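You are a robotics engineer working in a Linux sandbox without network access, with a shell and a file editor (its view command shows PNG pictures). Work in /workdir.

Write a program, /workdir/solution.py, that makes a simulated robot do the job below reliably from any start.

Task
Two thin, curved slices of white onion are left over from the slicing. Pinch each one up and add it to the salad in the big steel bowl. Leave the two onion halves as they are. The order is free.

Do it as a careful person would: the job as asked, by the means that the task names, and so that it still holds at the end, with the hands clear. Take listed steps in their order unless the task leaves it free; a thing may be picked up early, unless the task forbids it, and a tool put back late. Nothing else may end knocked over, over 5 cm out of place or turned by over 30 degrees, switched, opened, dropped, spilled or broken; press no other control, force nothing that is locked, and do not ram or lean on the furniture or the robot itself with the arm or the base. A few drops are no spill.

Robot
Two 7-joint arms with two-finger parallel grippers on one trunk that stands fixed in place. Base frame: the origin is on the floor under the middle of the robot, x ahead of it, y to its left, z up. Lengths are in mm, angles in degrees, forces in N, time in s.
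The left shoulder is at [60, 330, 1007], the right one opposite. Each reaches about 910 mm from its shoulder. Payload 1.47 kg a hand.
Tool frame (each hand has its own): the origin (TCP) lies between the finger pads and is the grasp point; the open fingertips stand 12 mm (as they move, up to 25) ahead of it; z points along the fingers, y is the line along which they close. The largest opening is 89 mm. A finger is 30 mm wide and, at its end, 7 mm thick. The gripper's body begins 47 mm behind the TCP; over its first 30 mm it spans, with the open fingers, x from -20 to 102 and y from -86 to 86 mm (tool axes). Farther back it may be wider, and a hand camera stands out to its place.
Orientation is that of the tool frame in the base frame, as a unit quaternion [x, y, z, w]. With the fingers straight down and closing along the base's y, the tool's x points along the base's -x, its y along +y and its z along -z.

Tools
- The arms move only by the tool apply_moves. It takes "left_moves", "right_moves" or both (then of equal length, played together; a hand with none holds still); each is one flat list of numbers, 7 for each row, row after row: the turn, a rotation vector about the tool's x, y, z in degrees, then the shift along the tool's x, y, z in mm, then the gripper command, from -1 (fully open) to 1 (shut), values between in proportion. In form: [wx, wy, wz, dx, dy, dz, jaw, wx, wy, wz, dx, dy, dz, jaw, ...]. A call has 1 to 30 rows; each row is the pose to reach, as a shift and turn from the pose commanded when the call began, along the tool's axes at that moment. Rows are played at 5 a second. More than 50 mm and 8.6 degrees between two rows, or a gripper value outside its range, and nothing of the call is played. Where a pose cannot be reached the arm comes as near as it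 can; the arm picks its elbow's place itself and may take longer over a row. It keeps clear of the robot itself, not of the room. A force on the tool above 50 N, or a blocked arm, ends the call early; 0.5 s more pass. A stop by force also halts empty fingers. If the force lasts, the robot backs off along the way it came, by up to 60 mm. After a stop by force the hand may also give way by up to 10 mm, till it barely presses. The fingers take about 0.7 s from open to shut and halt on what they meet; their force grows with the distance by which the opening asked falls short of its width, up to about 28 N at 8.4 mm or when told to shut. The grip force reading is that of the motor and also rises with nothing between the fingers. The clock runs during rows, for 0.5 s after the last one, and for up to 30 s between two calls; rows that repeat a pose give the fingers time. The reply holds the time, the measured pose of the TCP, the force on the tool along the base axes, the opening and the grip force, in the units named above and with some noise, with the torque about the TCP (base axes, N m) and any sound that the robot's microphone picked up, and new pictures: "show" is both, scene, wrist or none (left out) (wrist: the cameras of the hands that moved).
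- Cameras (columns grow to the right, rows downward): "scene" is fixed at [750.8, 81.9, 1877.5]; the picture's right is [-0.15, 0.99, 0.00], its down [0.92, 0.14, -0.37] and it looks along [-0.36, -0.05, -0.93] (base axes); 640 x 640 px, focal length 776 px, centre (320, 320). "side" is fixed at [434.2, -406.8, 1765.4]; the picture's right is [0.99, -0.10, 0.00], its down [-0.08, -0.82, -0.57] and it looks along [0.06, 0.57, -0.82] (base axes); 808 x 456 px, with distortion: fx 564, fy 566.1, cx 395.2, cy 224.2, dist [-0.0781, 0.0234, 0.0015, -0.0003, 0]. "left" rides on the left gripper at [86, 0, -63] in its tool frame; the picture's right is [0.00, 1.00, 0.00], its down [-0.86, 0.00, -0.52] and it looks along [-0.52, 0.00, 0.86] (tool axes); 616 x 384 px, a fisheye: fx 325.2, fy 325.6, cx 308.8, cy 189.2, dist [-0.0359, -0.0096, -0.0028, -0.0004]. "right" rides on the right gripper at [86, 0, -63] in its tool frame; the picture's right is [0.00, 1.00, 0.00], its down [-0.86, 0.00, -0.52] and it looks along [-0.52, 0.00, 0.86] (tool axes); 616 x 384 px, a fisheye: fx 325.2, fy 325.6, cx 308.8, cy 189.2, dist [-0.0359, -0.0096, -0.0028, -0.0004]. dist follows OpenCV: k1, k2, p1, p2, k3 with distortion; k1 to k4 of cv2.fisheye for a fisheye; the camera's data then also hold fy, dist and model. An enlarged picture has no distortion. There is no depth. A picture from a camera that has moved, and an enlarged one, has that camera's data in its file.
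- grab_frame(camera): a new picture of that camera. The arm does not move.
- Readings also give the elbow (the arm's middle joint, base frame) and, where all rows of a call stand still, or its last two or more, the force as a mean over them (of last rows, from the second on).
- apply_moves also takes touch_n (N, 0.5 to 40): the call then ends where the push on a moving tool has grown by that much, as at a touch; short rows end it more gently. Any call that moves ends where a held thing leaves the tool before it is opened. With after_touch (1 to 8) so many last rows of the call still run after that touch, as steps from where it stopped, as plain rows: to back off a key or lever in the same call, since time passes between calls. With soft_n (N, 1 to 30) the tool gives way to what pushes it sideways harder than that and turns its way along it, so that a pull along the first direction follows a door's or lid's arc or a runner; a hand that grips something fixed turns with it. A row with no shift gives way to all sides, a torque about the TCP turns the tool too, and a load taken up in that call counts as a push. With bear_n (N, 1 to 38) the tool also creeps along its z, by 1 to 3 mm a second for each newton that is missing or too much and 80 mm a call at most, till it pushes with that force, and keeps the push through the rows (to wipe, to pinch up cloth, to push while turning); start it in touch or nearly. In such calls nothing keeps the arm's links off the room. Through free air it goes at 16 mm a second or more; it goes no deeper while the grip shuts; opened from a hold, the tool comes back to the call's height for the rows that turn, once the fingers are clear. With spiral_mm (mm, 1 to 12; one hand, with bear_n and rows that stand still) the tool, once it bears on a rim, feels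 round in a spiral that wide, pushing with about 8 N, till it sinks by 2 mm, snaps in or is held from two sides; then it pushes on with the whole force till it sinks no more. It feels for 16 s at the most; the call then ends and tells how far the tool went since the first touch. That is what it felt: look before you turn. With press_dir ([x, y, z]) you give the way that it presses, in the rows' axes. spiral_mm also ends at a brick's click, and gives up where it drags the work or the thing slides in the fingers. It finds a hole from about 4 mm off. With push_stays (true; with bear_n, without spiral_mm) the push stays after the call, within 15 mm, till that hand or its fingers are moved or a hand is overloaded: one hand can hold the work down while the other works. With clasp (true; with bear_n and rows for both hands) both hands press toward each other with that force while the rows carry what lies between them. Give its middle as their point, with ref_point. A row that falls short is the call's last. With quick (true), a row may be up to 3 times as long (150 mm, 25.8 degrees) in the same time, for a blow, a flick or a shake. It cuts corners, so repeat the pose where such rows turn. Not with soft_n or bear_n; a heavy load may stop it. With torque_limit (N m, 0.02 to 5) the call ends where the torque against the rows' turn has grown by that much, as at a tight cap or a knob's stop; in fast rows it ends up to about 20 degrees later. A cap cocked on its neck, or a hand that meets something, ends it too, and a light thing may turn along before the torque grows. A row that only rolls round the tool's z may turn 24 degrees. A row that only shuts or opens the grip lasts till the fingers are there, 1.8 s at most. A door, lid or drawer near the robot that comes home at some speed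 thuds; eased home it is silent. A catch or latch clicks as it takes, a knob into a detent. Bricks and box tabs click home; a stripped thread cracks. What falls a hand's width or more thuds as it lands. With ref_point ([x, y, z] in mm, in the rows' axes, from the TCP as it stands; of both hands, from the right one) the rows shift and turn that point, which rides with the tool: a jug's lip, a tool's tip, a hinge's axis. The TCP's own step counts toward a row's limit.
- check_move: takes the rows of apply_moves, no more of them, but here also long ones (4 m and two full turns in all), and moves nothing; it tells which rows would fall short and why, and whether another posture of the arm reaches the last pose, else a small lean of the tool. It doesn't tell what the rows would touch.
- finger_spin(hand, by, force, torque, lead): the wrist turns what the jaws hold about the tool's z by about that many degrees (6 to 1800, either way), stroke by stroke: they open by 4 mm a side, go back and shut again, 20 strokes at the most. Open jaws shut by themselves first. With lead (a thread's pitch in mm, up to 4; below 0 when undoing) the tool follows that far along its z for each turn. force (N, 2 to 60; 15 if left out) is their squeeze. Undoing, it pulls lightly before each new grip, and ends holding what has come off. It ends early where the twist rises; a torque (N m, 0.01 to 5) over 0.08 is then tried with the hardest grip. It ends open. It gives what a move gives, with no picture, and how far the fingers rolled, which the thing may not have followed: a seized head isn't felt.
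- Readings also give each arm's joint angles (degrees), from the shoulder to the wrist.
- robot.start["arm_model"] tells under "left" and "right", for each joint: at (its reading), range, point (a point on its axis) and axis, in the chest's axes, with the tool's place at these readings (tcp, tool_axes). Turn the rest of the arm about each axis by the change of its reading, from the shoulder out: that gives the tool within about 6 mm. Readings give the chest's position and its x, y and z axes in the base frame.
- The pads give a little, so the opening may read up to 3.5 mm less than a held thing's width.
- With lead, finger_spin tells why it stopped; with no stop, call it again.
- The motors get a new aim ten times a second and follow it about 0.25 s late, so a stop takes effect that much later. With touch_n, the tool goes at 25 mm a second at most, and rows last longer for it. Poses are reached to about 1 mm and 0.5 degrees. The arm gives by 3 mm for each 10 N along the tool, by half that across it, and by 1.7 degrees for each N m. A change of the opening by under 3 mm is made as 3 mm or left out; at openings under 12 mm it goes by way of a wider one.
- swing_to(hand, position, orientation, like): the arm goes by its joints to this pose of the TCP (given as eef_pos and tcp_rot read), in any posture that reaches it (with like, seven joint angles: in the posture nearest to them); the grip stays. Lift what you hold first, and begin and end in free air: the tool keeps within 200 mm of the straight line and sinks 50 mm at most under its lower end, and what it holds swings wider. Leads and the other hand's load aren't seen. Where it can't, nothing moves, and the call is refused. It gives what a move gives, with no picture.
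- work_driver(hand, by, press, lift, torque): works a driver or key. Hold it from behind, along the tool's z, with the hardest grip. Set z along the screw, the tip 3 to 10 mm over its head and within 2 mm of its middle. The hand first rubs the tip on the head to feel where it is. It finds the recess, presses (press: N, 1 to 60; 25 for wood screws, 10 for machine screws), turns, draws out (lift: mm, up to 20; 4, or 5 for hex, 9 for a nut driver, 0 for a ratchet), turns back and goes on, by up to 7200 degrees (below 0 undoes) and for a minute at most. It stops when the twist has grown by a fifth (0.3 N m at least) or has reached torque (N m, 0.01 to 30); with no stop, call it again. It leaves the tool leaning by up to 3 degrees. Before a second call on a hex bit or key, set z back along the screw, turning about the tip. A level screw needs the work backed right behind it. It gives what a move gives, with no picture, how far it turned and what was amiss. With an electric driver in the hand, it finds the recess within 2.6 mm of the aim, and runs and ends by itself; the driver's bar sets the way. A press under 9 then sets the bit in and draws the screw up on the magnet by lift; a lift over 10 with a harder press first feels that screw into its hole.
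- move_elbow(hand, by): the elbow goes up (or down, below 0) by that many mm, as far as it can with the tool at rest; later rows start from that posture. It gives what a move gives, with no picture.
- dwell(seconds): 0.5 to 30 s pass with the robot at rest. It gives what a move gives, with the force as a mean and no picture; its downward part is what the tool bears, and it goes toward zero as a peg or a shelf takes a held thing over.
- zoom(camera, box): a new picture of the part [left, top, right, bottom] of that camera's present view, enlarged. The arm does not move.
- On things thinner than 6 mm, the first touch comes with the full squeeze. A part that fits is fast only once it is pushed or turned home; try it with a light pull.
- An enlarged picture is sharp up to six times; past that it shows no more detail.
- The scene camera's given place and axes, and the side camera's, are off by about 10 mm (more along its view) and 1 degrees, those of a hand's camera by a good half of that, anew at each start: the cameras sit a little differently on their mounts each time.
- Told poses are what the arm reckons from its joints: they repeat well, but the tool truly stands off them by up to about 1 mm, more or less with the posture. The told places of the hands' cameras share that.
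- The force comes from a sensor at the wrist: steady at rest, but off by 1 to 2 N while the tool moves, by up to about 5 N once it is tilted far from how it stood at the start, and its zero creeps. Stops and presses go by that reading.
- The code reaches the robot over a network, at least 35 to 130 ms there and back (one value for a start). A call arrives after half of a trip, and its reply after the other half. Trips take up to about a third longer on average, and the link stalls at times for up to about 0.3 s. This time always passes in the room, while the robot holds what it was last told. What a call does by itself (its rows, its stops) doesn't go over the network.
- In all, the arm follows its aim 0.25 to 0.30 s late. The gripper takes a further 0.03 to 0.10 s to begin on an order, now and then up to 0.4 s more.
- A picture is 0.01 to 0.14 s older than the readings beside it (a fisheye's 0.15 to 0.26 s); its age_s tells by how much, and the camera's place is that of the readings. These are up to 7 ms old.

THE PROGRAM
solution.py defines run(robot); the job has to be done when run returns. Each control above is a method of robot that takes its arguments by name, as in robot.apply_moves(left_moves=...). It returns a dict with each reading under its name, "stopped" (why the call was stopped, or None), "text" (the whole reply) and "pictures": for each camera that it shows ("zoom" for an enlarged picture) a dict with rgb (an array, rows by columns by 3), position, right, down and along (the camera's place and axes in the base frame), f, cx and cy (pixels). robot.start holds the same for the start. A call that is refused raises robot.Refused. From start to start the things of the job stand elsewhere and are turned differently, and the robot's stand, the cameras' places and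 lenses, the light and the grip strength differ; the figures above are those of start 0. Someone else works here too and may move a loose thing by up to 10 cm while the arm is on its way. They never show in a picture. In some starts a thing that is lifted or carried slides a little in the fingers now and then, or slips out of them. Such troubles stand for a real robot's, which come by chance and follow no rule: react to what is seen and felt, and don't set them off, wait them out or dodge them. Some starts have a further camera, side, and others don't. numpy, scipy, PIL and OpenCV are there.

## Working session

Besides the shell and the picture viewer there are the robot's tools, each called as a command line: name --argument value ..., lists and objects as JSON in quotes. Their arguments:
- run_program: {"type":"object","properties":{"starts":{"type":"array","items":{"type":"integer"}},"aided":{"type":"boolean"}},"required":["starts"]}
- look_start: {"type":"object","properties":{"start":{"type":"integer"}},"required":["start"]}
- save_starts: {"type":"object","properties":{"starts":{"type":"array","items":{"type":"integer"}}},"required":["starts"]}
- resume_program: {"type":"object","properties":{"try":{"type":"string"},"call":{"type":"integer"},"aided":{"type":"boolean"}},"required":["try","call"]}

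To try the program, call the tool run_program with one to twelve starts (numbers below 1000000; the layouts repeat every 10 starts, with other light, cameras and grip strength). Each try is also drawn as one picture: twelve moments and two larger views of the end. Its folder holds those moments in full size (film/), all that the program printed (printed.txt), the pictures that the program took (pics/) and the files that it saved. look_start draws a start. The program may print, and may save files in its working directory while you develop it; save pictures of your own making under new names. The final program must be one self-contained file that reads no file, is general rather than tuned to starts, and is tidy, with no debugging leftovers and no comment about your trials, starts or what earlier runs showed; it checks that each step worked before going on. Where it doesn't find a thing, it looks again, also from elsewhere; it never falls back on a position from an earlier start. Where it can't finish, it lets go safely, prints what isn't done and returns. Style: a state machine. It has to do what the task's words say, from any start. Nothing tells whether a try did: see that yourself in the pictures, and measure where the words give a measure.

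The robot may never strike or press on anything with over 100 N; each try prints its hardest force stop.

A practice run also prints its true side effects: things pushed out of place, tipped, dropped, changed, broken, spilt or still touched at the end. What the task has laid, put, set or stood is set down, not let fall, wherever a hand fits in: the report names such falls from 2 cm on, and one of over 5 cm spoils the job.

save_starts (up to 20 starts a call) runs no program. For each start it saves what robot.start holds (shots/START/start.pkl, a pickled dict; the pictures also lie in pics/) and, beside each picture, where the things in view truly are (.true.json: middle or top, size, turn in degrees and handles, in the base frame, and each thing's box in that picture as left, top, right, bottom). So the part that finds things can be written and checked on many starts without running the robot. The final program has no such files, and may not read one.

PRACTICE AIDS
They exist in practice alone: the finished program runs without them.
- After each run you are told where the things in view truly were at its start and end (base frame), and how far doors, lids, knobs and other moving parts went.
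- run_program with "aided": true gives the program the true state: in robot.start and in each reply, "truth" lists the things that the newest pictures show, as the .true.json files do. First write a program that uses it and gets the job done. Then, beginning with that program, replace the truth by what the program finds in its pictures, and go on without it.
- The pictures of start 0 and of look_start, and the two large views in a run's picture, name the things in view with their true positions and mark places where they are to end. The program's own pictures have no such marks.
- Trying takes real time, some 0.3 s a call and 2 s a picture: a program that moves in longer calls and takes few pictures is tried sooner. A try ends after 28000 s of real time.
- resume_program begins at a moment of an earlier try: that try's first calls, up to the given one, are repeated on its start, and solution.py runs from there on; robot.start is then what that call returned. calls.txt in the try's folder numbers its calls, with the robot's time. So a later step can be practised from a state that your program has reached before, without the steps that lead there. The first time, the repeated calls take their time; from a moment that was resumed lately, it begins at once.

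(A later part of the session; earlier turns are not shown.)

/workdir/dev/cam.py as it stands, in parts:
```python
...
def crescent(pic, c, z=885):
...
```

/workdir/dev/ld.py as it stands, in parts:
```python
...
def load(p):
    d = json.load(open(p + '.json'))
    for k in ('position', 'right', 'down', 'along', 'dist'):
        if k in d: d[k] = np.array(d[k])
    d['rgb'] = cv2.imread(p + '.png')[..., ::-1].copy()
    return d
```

```bash
cd /workdir; ls; ls dev runs runs/008_start7 runs/008_start7/pics | head -120; cat dev/base.py; cat dev/cam.py
```

```text
dev
pics
runs
shots
solution.py
start0
v
dev:
base.py
cam.py
e1.py
e2.py
e3.py
e4.py
e5.py
e6.py
e7.py
ld.py
mont.py

runs:
002_start0
003_start0
004_start1
004_start3
005_start1
005_start3
005_start4
006_start4
007_start0
007_start1
007_start2
007_start3
007_start4
007_start5
008_start10
008_start11
008_start12
008_start14
008_start15
008_start3
008_start6
008_start7
008_start8
008_start9

runs/008_start7:
calls.txt
film
film.png
pics
printed.txt
solution.py
views.pkl

runs/008_start7/pics:
000_left.json
000_left.png
000_right.json
000_right.png
000_scene.json
000_scene.png
000_side.json
000_side.png
004_right.json
004_right.png
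026_right.json
026_right.png
028_right.json
028_right.png
029_zoom.json
029_zoom.png
033_right.json
033_right.png
036_right.json
036_right.png
040_right.json
040_right.png
044_right.json
044_right.png
048_right.json
048_right.png
050_scene.json
050_scene.png
051_zoom.json
051_zoom.png
052_side.json
052_side.png
053_zoom.json
053_zoom.png
import numpy as np, cv2, pickle
from scipy.spatial.transform import Rotation as Rot

def down(yaw, lean=0.0, toward=0.0):
    R = Rot.from_euler('z', yaw, degrees=True) * Rot.from_quat([0, 1, 0, 0])
    t = np.radians(toward)
    return Rot.from_rotvec(np.radians(lean) * np.array([np.sin(t), -np.cos(t), 0])) * R

class Arm:
    def __init__(s, robot, side):
        s.robot, s.side, s.r, s.jaw = robot, side, robot.start, -1.0
    @property
    def p(s): return np.array(s.r[s.side + '_eef_pos'])
    @property
    def R(s): return Rot.from_quat(s.r[s.side + '_tcp_rot'])
    def rows(s, way, step=40, turn=8, hold=0):
        p0, R0 = s.p, s.R
        out = []; p, R = p0, R0
        for q, Q in way:
            q = np.array(q, float)
            rv = (R.inv() * Q).as_rotvec()
            n = max(1, int(np.ceil(max(np.linalg.norm(q - p) / step, np.degrees(np.linalg.norm(rv)) / turn))))
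            for i in range(1, n + 1):
                Ri = R * Rot.from_rotvec(rv * i / n)
                out.append([*(R0.inv() * Ri).as_rotvec(degrees=True), *R0.inv().apply(p + (q - p) * i / n - p0), s.jaw])
            p, R = q, Q
        out += [out[-1]] * hold
        return out
    def go(s, q, Q=None, step=40, hold=0, **kw):
        Q = s.R if Q is None else Q
        rows = s.rows([(q, Q)], step, hold=hold)
        s.r = s.robot.apply_moves(**{s.side + '_moves': [float(v) for r in rows for v in r]}, **kw)
        return s.r
    def grip(s, w, n=1, **kw):
        s.jaw = float(np.clip(1 - 2 * w / 89, -1, 1))
        s.r = s.robot.apply_moves(**{s.side + '_moves': [0, 0, 0, 0, 0, 0, s.jaw] * n}, **kw)
        return s.r
    def say(s, tag):
        r = s.r; k = s.side
        print(tag, r['time_s'], r[k + '_eef_pos'], 'F', r[k + '_force'], 'w', r[k + '_width'], 'g', r[k + '_grip_force'], 'q', r[k + '_joint angles'], 'stop', r['stopped'])
def project(pic, pts):
    d = np.asarray(pts, float) - pic['position']
    x, y, z = d @ pic['right'], d @ pic['down'], d @ pic['along']
    if pic.get('model') == 'fisheye':
        r = np.maximum(np.hypot(x, y), 1e-9); t = np.arctan2(r, z); k = pic['dist']; t2 = t * t
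        s = t * (1 + t2 * (k[0] + t2 * (k[1] + t2 * (k[2] + t2 * k[3])))) / r
        x, y = x * s, y * s
    else:
        x, y = x / z, y / z
        if pic.get('model') == 'radial':
            k1, k2, p1, p2, k3 = pic['dist']; r2 = x * x + y * y; s = 1 + r2 * (k1 + r2 * (k2 + r2 * k3))
            x, y = x * s + 2 * p1 * x * y + p2 * (r2 + 2 * x * x), y * s + p1 * (r2 + 2 * y * y) + 2 * p2 * x * y
    return np.stack([pic['cx'] + pic['f'] * x, pic['cy'] + pic.get('fy', pic['f']) * y], -1)

def topview(pic, c, half, z, res):
    g = np.arange(-half, half, res)
    X, Y = np.meshgrid(c[0] + g, c[1] + g, indexing='ij')
    uv = project(pic, np.stack([X, Y, np.full_like(X, z)], -1)).astype(np.float32)
    return cv2.remap(pic['rgb'], uv[..., 0], uv[..., 1], cv2.INTER_LINEAR), X, Y

def crescent(pic, c, z=885):
    im, X, Y = topview(pic, c, 50, z, 0.25)
    f = im.astype(float)
    m = (f[..., 1] > 0.8 * f[..., 0]) & (f[..., 1] > 100)
    n, lab, st, cen = cv2.connectedComponentsWithStats(m.astype(np.uint8))
    k = min((i for i in range(1, n) if st[i, 4] > 1500), key=lambda i: np.hypot(*(cen[i] - 200)))
    P = np.stack([X[lab == k], Y[lab == k]], 1); mu = P.mean(0)
    w, V = np.linalg.eigh(np.cov((P - mu).T)); u, v = V[:, 1], V[:, 0]
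    s, t = (P - mu) @ u, (P - mu) @ v
    if np.polyfit(s, t, 2)[0] > 0: v, t = -v, -t
    return mu, u, v, s, t
```

```bash
cd /workdir; cat dev/e7.py; cat dev/ld.py; cat dev/mont.py
```

```text
def run(robot):
    L, A = Arm(robot, 'left'), Arm(robot, 'right')
    T = robot.start['truth']
    sl = sorted([t['centre'] for t in T if t['name'] == 'slice of onion'], key=lambda c: c[1])
    c = np.array(sl[0]); out = []
    def rel(dz, n=1, **kw):
        A.r = robot.apply_moves(right_moves=[v for i in range(1, n + 1) for v in (0, 0, 0, 0, 0, -dz * i / n, A.jaw)], **kw)
    def snap(tag, cam='right', box=None):
        r = robot.zoom(camera=cam, box=[int(b) for b in box]) if box is not None else robot.grab_frame(camera=cam)
        p = r['pictures']['zoom' if box is not None else cam]
        out.append(dict(tag=tag, cam=cam, pic=p, p=A.p, q=A.R.as_quat(), w=A.r['right_width'], truth=r.get('truth')))
    def zoom(tag, cam, pt, half):
        if cam not in robot.start['pictures']: return
        pic = robot.start['pictures'][cam]; u, v = project(pic, pt); h, w = pic['rgb'].shape[:2]
        u, v = np.clip(u, half, w - half), np.clip(v, half, h - half)
        snap(tag, cam, [u - half, v - half, u + half, v + half])
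    L.go([280, 420, 1250])
    A.go([c[0] - 50, c[1], 1050], down(-15)); A.go([c[0] - 40, c[1], 990], down(-15), hold=1, show='wrist')
    mu, u, v, s, t = crescent(A.r['pictures']['right'], c)
    g = mu + 1 * v
    yaw = (np.degrees(np.arctan2(u[1], u[0])) - 10) % 180 + 10 - 180
    A.go([g[0] - 20, g[1], 1000], down(yaw)); A.grip(34)
    A.go([g[0], g[1], 925], down(yaw), hold=1)
    A.go([g[0], g[1], 898], down(yaw), step=3, touch_n=2.5)
    rel(1.4)
    for w in (12, 11, 10, 9):
        A.grip(w); print(w, A.r['right_width'], A.r['right_grip_force'])
        if A.r['right_grip_force'] > 0.8: break
        A.grip(16)
    rel(15, 2); d = np.array([c[0] - 130, c[1] - 10])
    A.go([*d, 920], step=20); print(A.r['stopped']); A.go([*d, 911], step=5); A.grip(28, n=2); snap('hover')
    A.go([*d, 930], hold=2); snap('hover')
    zoom('hand', 'side', [*d, 1000], 90)
    A.go([*d, 1000], hold=2); A.grip(89); snap('look')
    for y in (-90, -15, -190):
        A.go([*d, 1000], down(-90)); A.go([*d, 1000], down(y), hold=2); snap('look')
    A.go([*d, 1000], down(-90)); A.go([d[0] - 50, d[1] + 30, 1150], down(-15), hold=2); snap('survey')
    A.go([330, -330, 1250], down(-45))
    snap('far', 'scene'); zoom('zoom', 'scene', [*d, 884], 110)
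    snap('far', 'side'); zoom('zoom', 'side', [*d, 884], 90)
    pickle.dump(dict(start={k: v for k, v in robot.start.items()}, views=out, d=d), open('views.pkl', 'wb'))
import json, numpy as np, cv2
def load(p):
    d = json.load(open(p + '.json'))
    for k in ('position', 'right', 'down', 'along', 'dist'):
        if k in d: d[k] = np.array(d[k])
    d['rgb'] = cv2.imread(p + '.png')[..., ::-1].copy()
    return d
import sys,cv2,numpy as np,glob
d,out=sys.argv[1],sys.argv[2]; n=int(sys.argv[3])
fs=[glob.glob(f'{d}/pics/{a}*.png')[0] if '_' in a else sorted(glob.glob(f'{d}/pics/{int(a):03d}_*.png'))[0] for a in sys.argv[4:]]
ims=[]
for f in fs:
    im=cv2.imread(f); s=min(616/im.shape[1],384/im.shape[0]); im=cv2.resize(im,None,fx=s,fy=s,interpolation=cv2.INTER_AREA)
    c=np.zeros((384,616,3),np.uint8); c[:im.shape[0],:im.shape[1]]=im[:384,:616]
    cv2.putText(c,f.split('/')[-1],(5,15),0,.5,(0,255,255),1); ims.append(c)
while len(ims)%n: ims.append(ims[0]*0)
cv2.imwrite(out,np.vstack([np.hstack(ims[i:i+n]) for i in range(0,len(ims),n)]))
```

```bash
cd /workdir; cat runs/008_start7/calls.txt | cut -c1-170; cat runs/008_start7/printed.txt; python3 dev/mont.py runs/008_start7 v/a.png 3 000_scene 000_side 004_right 026_right 029_zoom 048_right
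```

```text
1 3.0 s apply_moves
2 5.4 s apply_moves
3 6.6 s apply_moves
4 9.2 s apply_moves
5 10.6 s apply_moves
6 11.8 s apply_moves
7 13.9 s apply_moves
8 14.7 s apply_moves
9 15.7 s apply_moves
10 16.7 s apply_moves
11 17.7 s apply_moves
12 18.7 s apply_moves
13 19.7 s apply_moves
14 20.7 s apply_moves
15 21.8 s apply_moves
16 22.8 s apply_moves
17 23.8 s apply_moves
18 25.6 s apply_moves
19 26.6 s apply_moves
20 27.8 s apply_moves
21 27.8 s grab_frame
22 29.0 s apply_moves
23 29.1 s grab_frame
24 29.2 s zoom
25 30.6 s apply_moves
26 32.0 s apply_moves
27 32.0 s grab_frame
28 32.8 s apply_moves
29 34.0 s apply_moves
30 34.1 s grab_frame
31 34.9 s apply_moves
32 37.9 s apply_moves
33 38.0 s grab_frame
34 40.6 s apply_moves
35 44.2 s apply_moves
36 44.2 s grab_frame
37 47.5 s apply_moves
38 50.5 s apply_moves
39 50.6 s grab_frame
40 52.7 s apply_moves
41 52.7 s grab_frame
42 52.8 s zoom
43 52.9 s grab_frame
44 52.9 s zoom
12 12.0 0.1
11 10.8 0.0
10 9.6 0.0
9 9.6 0.1
None
```

View /workdir/v/a.png

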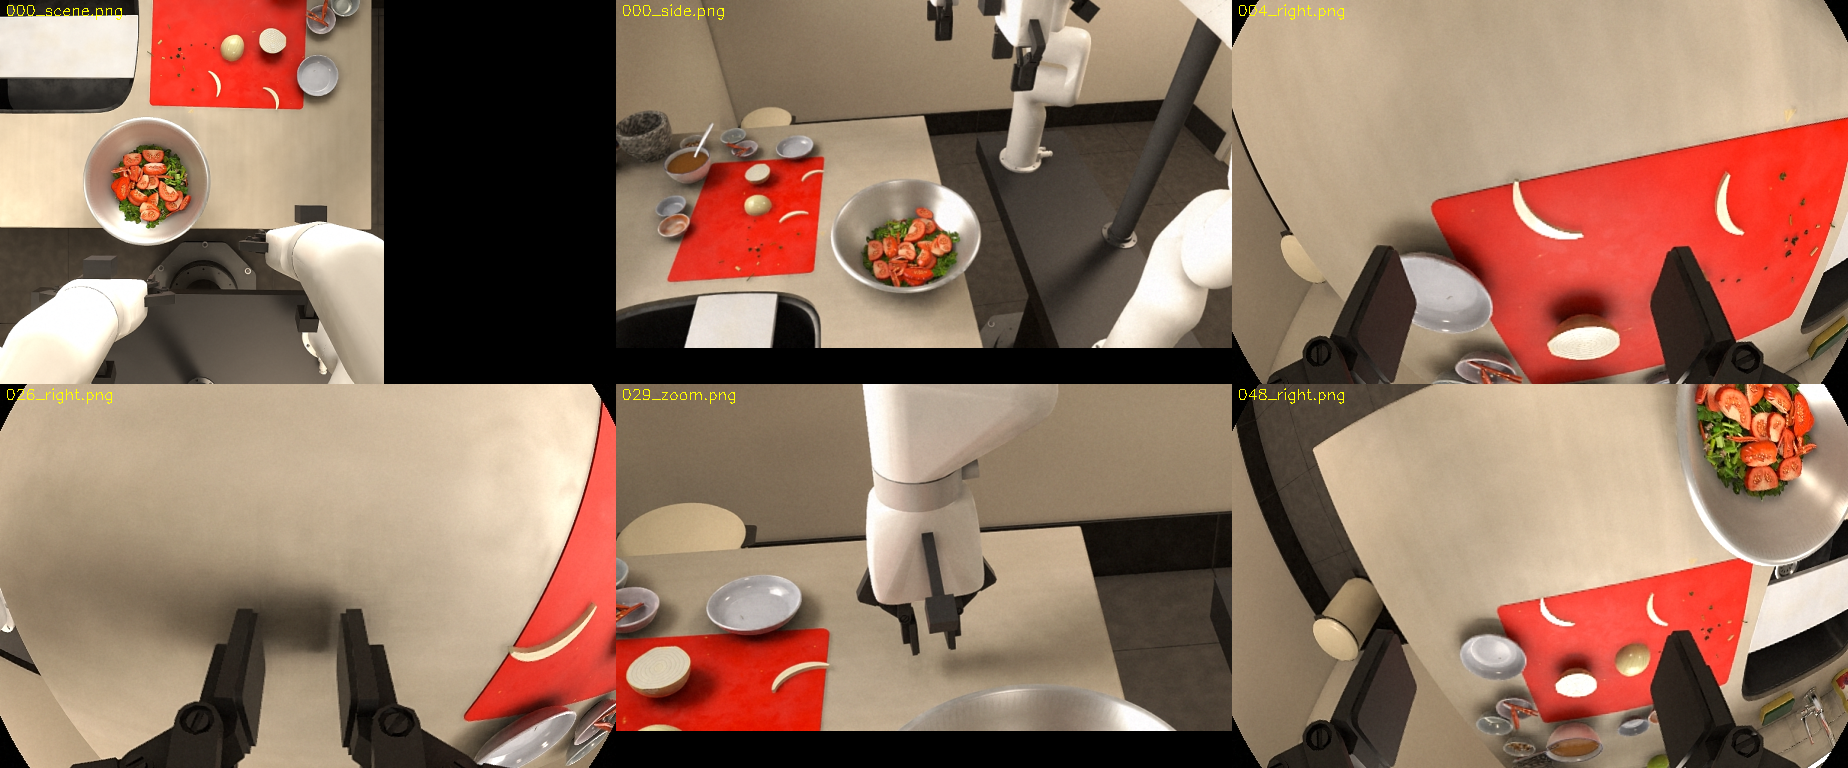

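```bash
cd /workdir; cat > dev/vw.py <<'E'
import pickle,glob,cv2,numpy as np,sys
def tile(ims,n,W=616,H=384):
    out=[]
    for im,t in ims:
        s=min(W/im.shape[1],H/im.shape[0]); im=cv2.resize(im,None,fx=s,fy=s,interpolation=cv2.INTER_AREA if s<1 else cv2.INTER_LINEAR)
        if im.ndim==2: im=np.dstack([im]*3)
        c=np.zeros((H,W,3),np.uint8); c[:min(H,im.shape[0]),:min(W,im.shape[1])]=im[:H,:W]
        cv2.putText(c,str(t),(5,15),0,.5,(255,255,0),1); out.append(c)
    while len(out)%n: out.append(out[0]*0)
    return np.vstack([np.hstack(out[i:i+n]) for i in range(0,len(out),n)])
def save(f,ims,n,W=616,H=384): cv2.imwrite(f,tile(ims,n,W,H)[...,::-1])
E
python3 - <<'E'
import sys; sys.path.insert(0,'dev')
from vw import *
ims=[];lk=[]
for f in sorted(glob.glob('runs/008_start*/views.pkl')):
    d=pickle.load(open(f,'rb'))
    for v in d['views']:
        if v['tag']=='hand': ims.append((v['pic']['rgb'],f[5:18]))
    lk.append(([v for v in d['views'] if v['tag']=='look'][2]['pic']['rgb'],f[5:18]))
save('v/a.png',ims,3); save('v/b.png',lk,3)
E
python3 - <<'E'
import sys; sys.path.insert(0,'/workdir/dev')
import numpy as np,cv2
exec(open('/workdir/dev/cam.py').read())
from ld import load
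p=load('/workdir/runs/008_start7/pics/004_right')
print(crescent(p,np.array([658,-163]))[:3])
E
```

```text
(array([ 624.24818158, -163.98432426]), array([-0.11797897,  0.99301609]), array([0.99301609, 0.11797897]))
```

View /workdir/v/a.png

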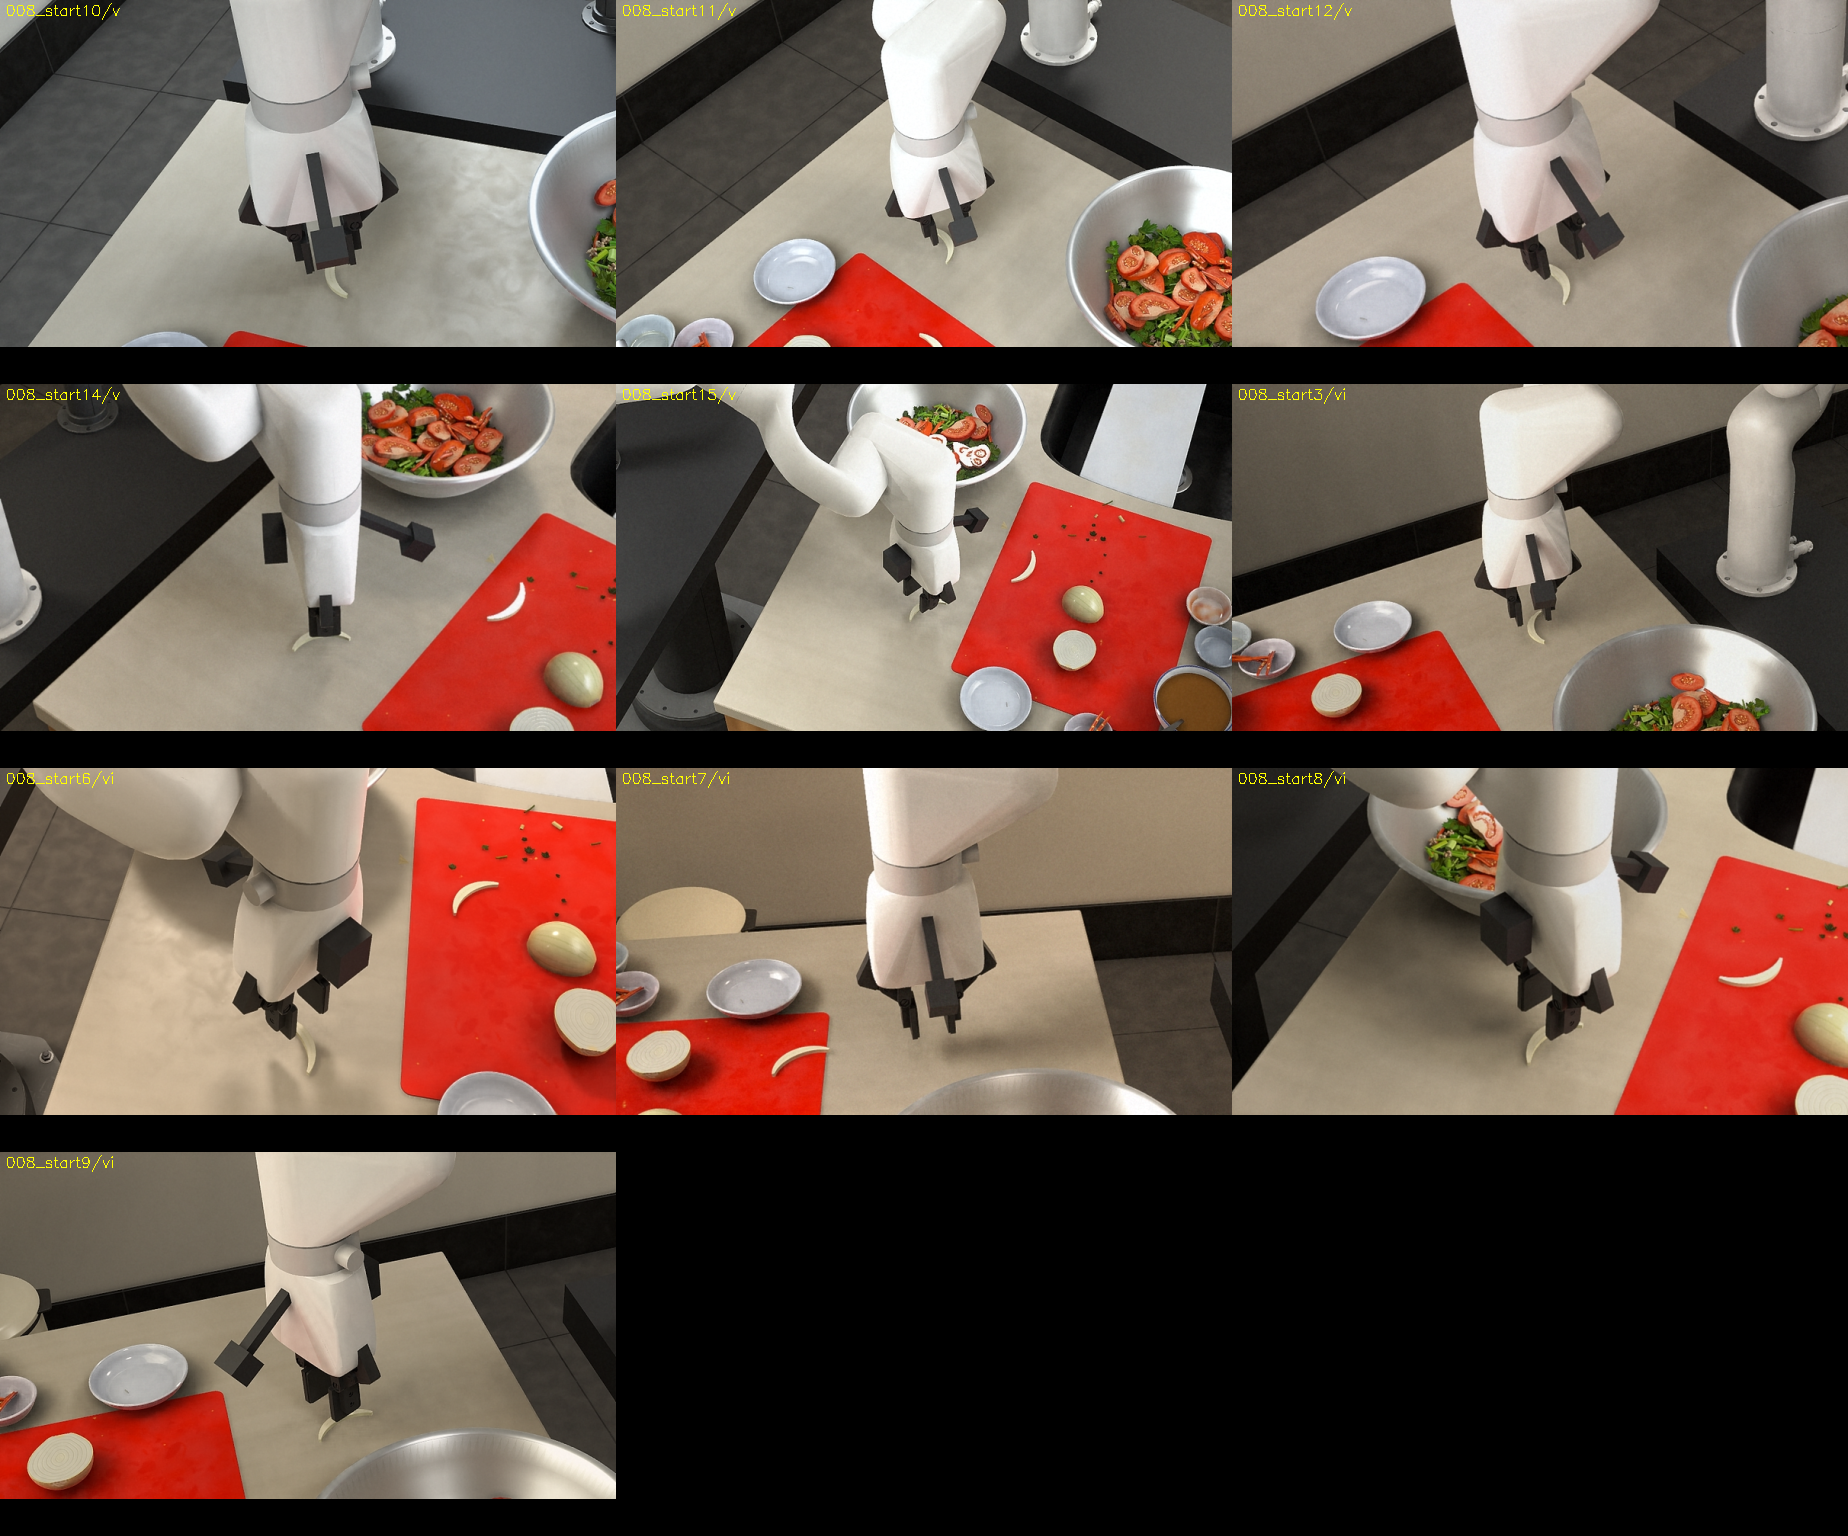

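View /workdir/v/b.png

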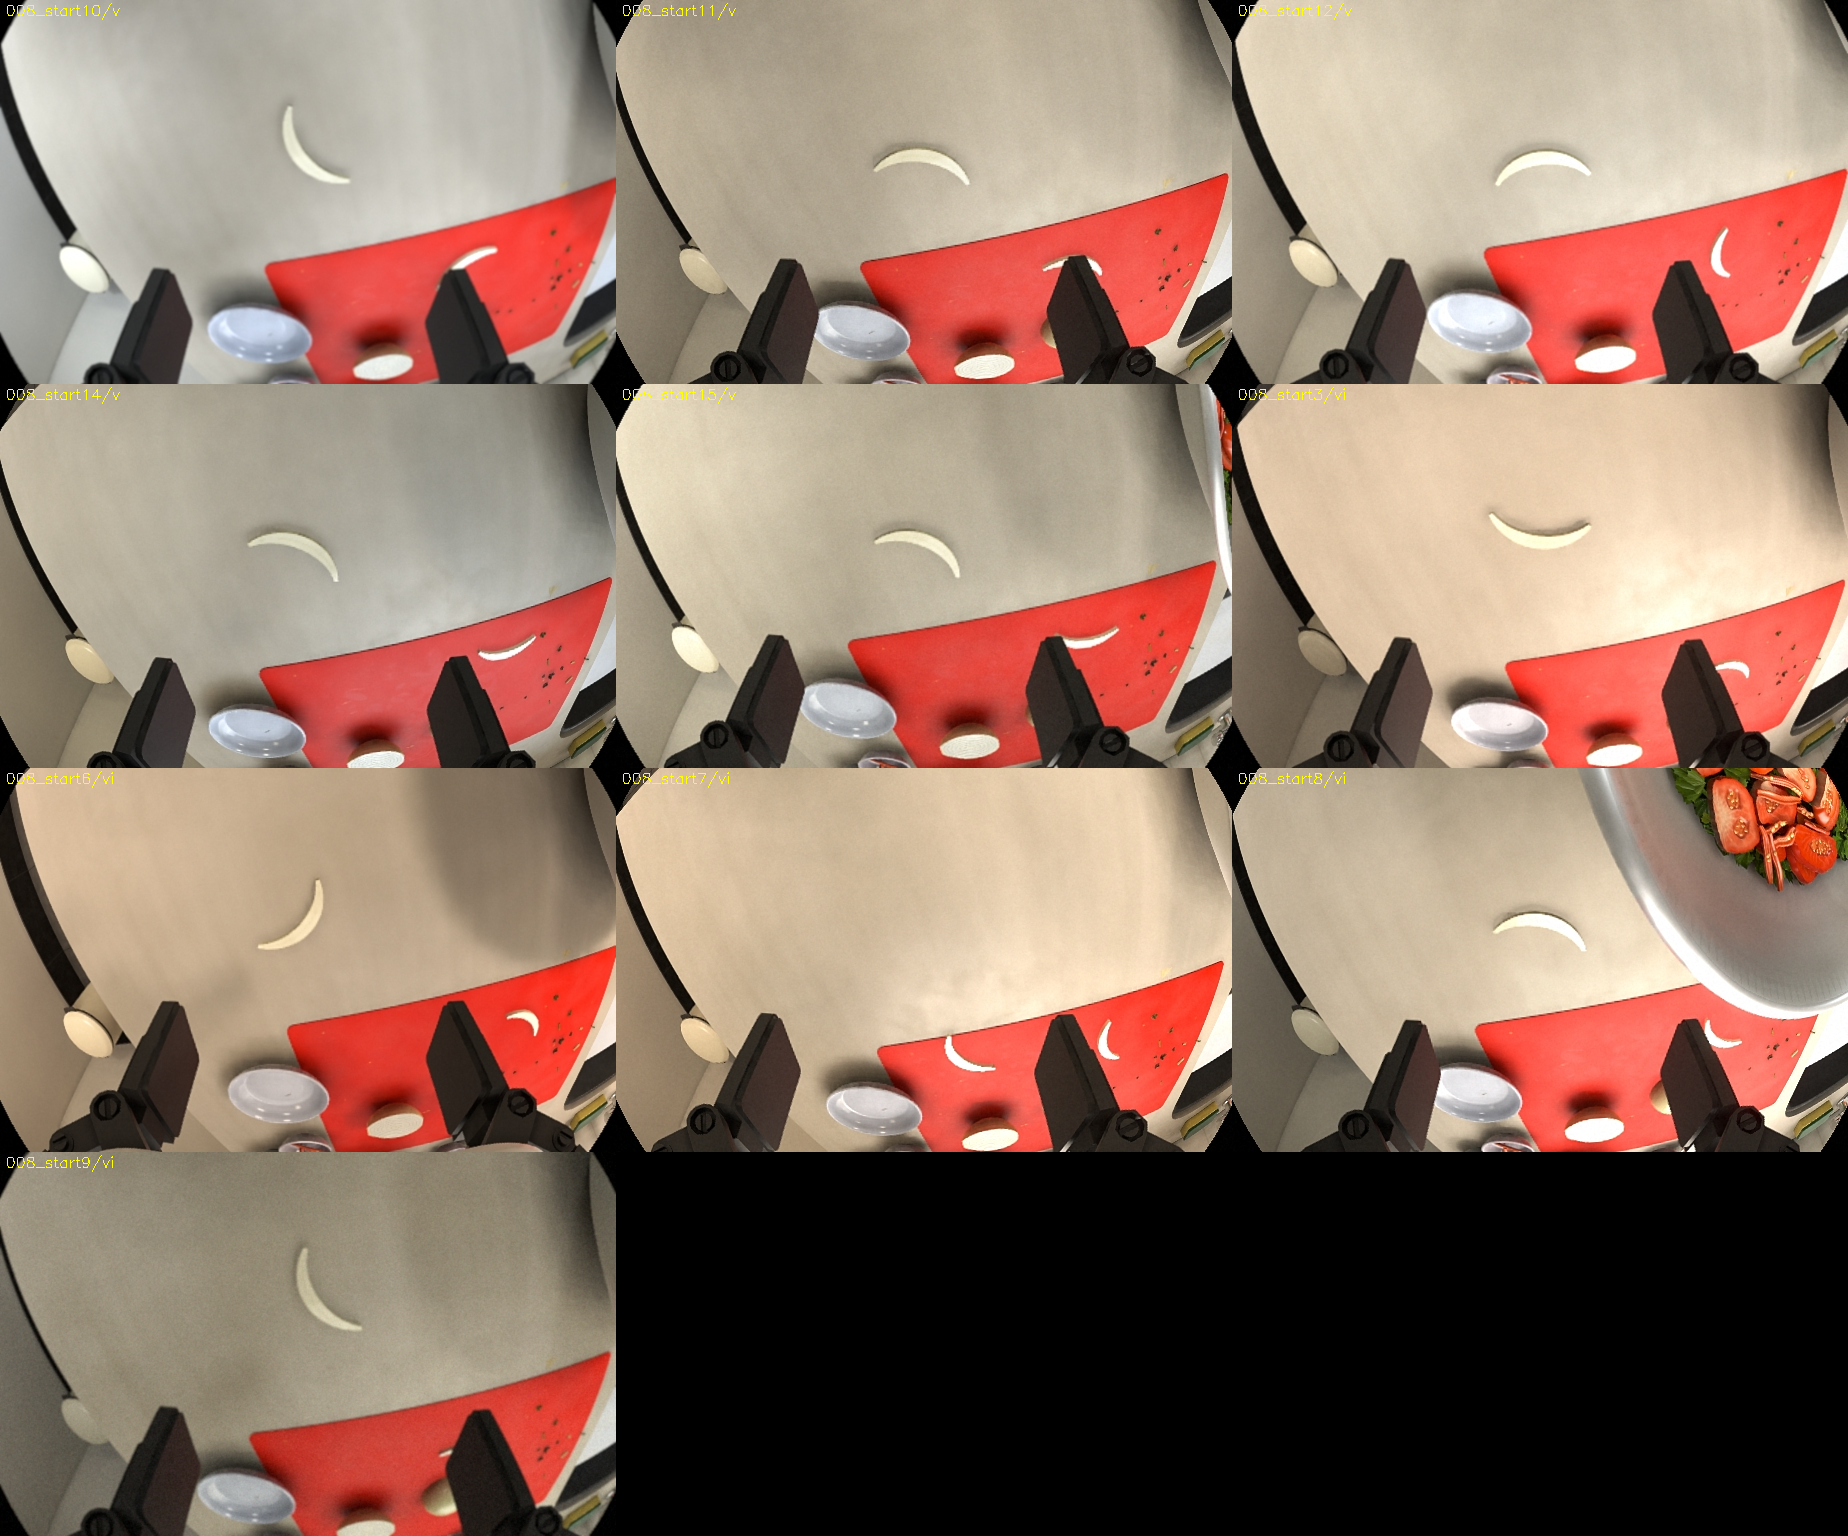

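```bash
cd /workdir; cat > dev/vis.py <<'E'
import cv2
import numpy as np
from scipy.ndimage import map_coordinates, maximum_filter
from scipy.spatial.transform import Rotation

ARC_RADIUS, ARC_HALF_ANGLE = 42.0, np.radians(47)
SLICE_HEIGHT = 4.0
FULL_OPENING = 89.0

def unit(degrees):
    a = np.radians(degrees)
    return np.stack([np.cos(a), np.sin(a)], -1)

def at_height(xy, z):
    xy = np.asarray(xy, float)
    return np.concatenate([xy, np.full(xy.shape[:-1] + (1,), float(z))], -1)

def lattice(*axes):
    return np.stack(np.meshgrid(*axes, indexing='ij'), -1)

def tip_length(opening):
    return float(np.interp(opening, [12, 30, 40, 60, 89], [24.6, 24.1, 23.5, 20.3, 11.7]))

class View:
    def __init__(self, picture, shift=(0, 0, 0)):
        self.picture = picture
        self.rgb = np.asarray(picture['rgb'], np.float32)
        self.origin = np.add(picture['position'], shift)
        self.axes = np.array([picture['right'], picture['down'], picture['along']])

    def pixels(self, points):
        p = self.picture
        x, y, z = np.moveaxis((points - self.origin) @ self.axes.T, -1, 0)
        r = np.maximum(np.hypot(x, y), 1e-9)
        angle = np.arctan2(r, z)
        if p.get('model') == 'fisheye':
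            scale = angle * np.polyval([*p['dist'][::-1], 1], angle ** 2) / r
        else:
            k1, k2 = p.get('dist', (0, 0))[:2]
            slope = np.tan(np.minimum(angle, 1.1))
            scale = slope * np.polyval([k2, k1, 1], slope ** 2) / r
        scale = np.where(angle < 1.0, scale, np.nan)
        return p['cx'] + p['f'] * x * scale, p['cy'] + p.get('fy', p['f']) * y * scale

    def sample(self, image, points):
        u, v = (np.nan_to_num(c, nan=-9).astype(np.float32).reshape(len(c), -1) for c in self.pixels(points))
        out = cv2.remap(image, u, v, cv2.INTER_LINEAR, borderValue=(np.nan,) * 3)
        return out.reshape(points.shape[:-1] + image.shape[2:])

def climb(score, start, reach, rounds):
    best, reach = np.array(start, float), np.array(reach, float)
    steps = lattice(*[np.linspace(-1, 1, 9)] * len(best)).reshape(-1, len(best))
    for _ in range(rounds):
        trials = best + steps * reach
        values = score(trials)
        best, reach = trials[np.argmax(values)], reach / 3
    return best, values.max()

def finger_outline(opening):
    half, tip = opening / 2, tip_length(opening)
    edge = [((15, half + 7, tip - d), (0, 1, 0)) for d in np.linspace(2, 18, 8)]
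    edge += [((15, half + d, tip), (0, 0, 1)) for d in np.linspace(2.5, 6, 8)]
    edge += [((d, half, tip - 1), (0, -.7, .7)) for d in np.linspace(-13, 13, 8)]
    edge += [((-15, half, tip - d), (-.7, -.7, 0)) for d in np.linspace(3, 18, 8)]
    edge = np.array(edge)
    edge = np.concatenate([edge, edge * (1, -1, 1)])
    return edge[:, 0], edge[:, 1]

def camera_offset(pictures, position, rotation, opening):
    view = View(pictures[-1])
    light = np.log(np.max([np.asarray(p['rgb'], np.float32)[..., 0] for p in pictures], 0) + 30)
    points, normals = finger_outline(opening)
    points, normals = position + rotation.apply(points), rotation.apply(normals)
    offset = np.zeros(3)
    for blur, gap, reach, rounds in ((3, 2, 10, 2), (1, .7, 2, 3)):
        image = cv2.GaussianBlur(light, None, blur)
        def contrast(offsets):
            moved = points - rotation.apply(offsets)[:, None]
            step = view.sample(image, moved + gap * normals) - view.sample(image, moved - gap * normals)
            return np.nan_to_num(step).mean(1)
        offset, value = climb(contrast, offset, [reach] * 3, rounds)
    return offset, value

def slice_points(along, across, margin=0.0):
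    """along: -1..1 from tip to tip; across: -1..1 from the hollow edge to the bulging one"""
    half_width = np.maximum(4.15 - 2.7 * along ** 2, 1.2)
    radius = ARC_RADIUS + across * half_width + margin
    angle = along * ARC_HALF_ANGLE
    return np.stack([radius * np.cos(angle) - ARC_RADIUS, radius * np.sin(angle)], -1)

def placed(points, poses, z):
    poses = np.atleast_2d(poses)
    ahead, aside = unit(poses[:, 2])[:, None], unit(poses[:, 2] + 90)[:, None]
    return at_height(poses[:, None, :2] + points[:, :1] * ahead + points[:, 1:] * aside, z)

def slice_kernel(heading, cell):
    n = int(42 / cell)
    p = lattice(*[np.arange(-n, n + 1) * cell] * 2)
    x, y = p @ unit(heading) + ARC_RADIUS, p @ unit(heading + 90)
    along = np.arctan2(y, x) / ARC_HALF_ANGLE
    off = np.maximum(np.abs(np.hypot(x, y) - ARC_RADIUS) - np.maximum(4.15 - 2.7 * along ** 2, 1.2), (np.abs(along) - 1) * 34)
    inside, around = off < 0, (off > 1.5) & (off < 6)
    return (inside / inside.sum() - around / around.sum()).astype(np.float32)

def brightness(view):
    return np.log(cv2.GaussianBlur(view.rgb[..., 1], None, .7) + 60)

def candidates(view, centre, half, z, cell=1.5, count=8):
    span = np.arange(-half, half + cell, cell)
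    xy = lattice(span, span) + centre
    top = np.nan_to_num(view.sample(brightness(view), at_height(xy, z)), nan=np.log(60))
    disc = cv2.getStructuringElement(cv2.MORPH_ELLIPSE, (int(15 / cell) | 1,) * 2)
    ridge = cv2.morphologyEx(top, cv2.MORPH_TOPHAT, disc)
    ridge = ridge / np.maximum(cv2.dilate(ridge, disc), .08)
    headings = np.arange(0, 360, 12)
    match = np.array([cv2.filter2D(ridge, -1, slice_kernel(h, cell), borderType=cv2.BORDER_CONSTANT) for h in headings])
    best = match.max(0)
    peaks = np.argwhere((best == maximum_filter(best, int(24 / cell))) & (best > .25))
    peaks = sorted(map(tuple, peaks), key=lambda p: -best[p])[:count]
    return [(np.array([*xy[p], headings[match[:, p[0], p[1]].argmax()]]), best[p]) for p in peaks]

def refine(view, pose, z):
    image = brightness(view)
    along = np.tile(np.linspace(-.95, .95, 20), 2); side = np.repeat([-1, 1], 20)
    inner, outer = slice_points(along, side, -1.0 * side), slice_points(along, side, 1.3 * side)
    def contrast(poses):
        step = view.sample(image, placed(inner, poses, z)) - view.sample(image, placed(outer, poses, z))
        return np.nan_to_num(step / np.sqrt(np.abs(step) + .03)).mean(1)
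    return climb(contrast, pose, (4, 4, 8), 3)
E
cat > dev/data.py <<'E'
import pickle,glob,numpy as np
from vis import *
def runs():
    for f in sorted(glob.glob('/workdir/runs/00[78]_start*/views.pkl')):
        d=pickle.load(open(f,'rb')); d['name']=f.split('/')[-2]
        st=d['start']; vs=[v for v in d['views'] if v.get('cam','right')=='right' and v['w']>85 and v['tag'] in('survey',)]
        v=vs[0]
        d['off'],d['offv']=camera_offset([st['pictures']['right'],v['pic']],v['p'],Rotation.from_quat(v['q']),v['w'])
        for v in d['views']:
            v['view']=View(v['pic'],Rotation.from_quat(v['q']).apply(d['off']) if v.get('cam','right')=='right' else (0,0,0))
        yield d
E
cat > dev/t1.py <<'E'
from data import *
from vw import save
np.set_printoptions(precision=1,suppress=True)
ims=[]
for d in runs():
    print(d['name'],d['off'],round(float(d['offv']),2),[v['tag'] for v in d['views']] if len(ims) in(0,6) else '')
    v=[v for v in d['views'] if v['tag']=='hover'][-1]
    R=Rotation.from_quat(v['q']); pts,_=finger_outline(v['w'])
    u,w=v['view'].pixels(v['p']+R.apply(pts))
    im=cv2.resize(v['pic']['rgb'][130:330,208:408],None,fx=2.3,fy=2.3,interpolation=cv2.INTER_CUBIC)
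    for a,b in zip(u,w): cv2.circle(im,(int((a-208+.5)*2.3),int((b-130+.5)*2.3)),1,(0,255,0),-1)
    ims.append((im,d['name']))
save('/workdir/v/a.png',ims,4,460,460)
print([t for t in v['truth'] if 'slice' in t['name']])
E
cd dev; time python3 t1.py
```

```text
007_start0 [-1.4  2.6  8.5] 0.69 ['survey', 'look', 'look', 'look', 'look', 'hover', 'hover', 'hover']
007_start1 [ 4.9 -2.3 -3.6] 0.66 
007_start2 [-3.   2.   3.7] 0.69 
007_start3 [-1.3 -3.2  1.3] 0.62 
007_start4 [ 4.2 -1.   7. ] 0.66 
007_start5 [1.9 2.7 3.8] 0.56 
008_start10 [1.1 0.4 6.6] 0.66 ['hover', 'hover', 'hand', 'look', 'look', 'look', 'look', 'survey', 'far', 'zoom', 'far', 'zoom']
008_start11 [-1.6 -3.8  2.6] 0.69 
008_start12 [-0.3  0.7  2.2] 0.67 
008_start14 [1.9 0.3 7.5] 0.69 
008_start15 [ 0.1  4.7 -2.6] 0.73 
008_start3 [-1.  -2.8  1.1] 0.57 
008_start6 [-5.6 -1.7 -4.6] 0.68 
008_start7 [-5.   2.6  2. ] 0.7 
008_start8 [ 0.9 -3.4 -3.2] 0.65 
008_start9 [-6.6 -4.7  8.4] 0.55 
[{'name': 'slice of onion', 'centre': [531.0, -148.0, 882.0], 'size': [53.0, 36.0, 4.0], 'yaw': 50.0, 'tilt': 0, 'foot_top_z': [880.0, 884.0]}, {'name': 'slice of onion', 'centre': [714.0, -58.0, 883.0], 'size': [57.0, 34.0, 4.0], 'yaw': -93.0, 'tilt': 0, 'foot_top_z': [881.0, 885.0]}, {'name': 'slice of tomato', 'centre': [437.0, 42.0, 926.0], 'size': [29.0, 34.0, 19.0], 'yaw': -90.0, 'tilt': 7, 'foot_top_z': [914.0, 938.0]}, {'name': 'slice of tomato', 'centre': [443.0, 68.0, 914.0], 'size': [42.0, 47.0, 7.0], 'yaw': -92.0, 'tilt': 10, 'foot_top_z': [905.0, 923.0]}]
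real	0m1.237s
user	0m1.001s
sys	0m0.293s
```

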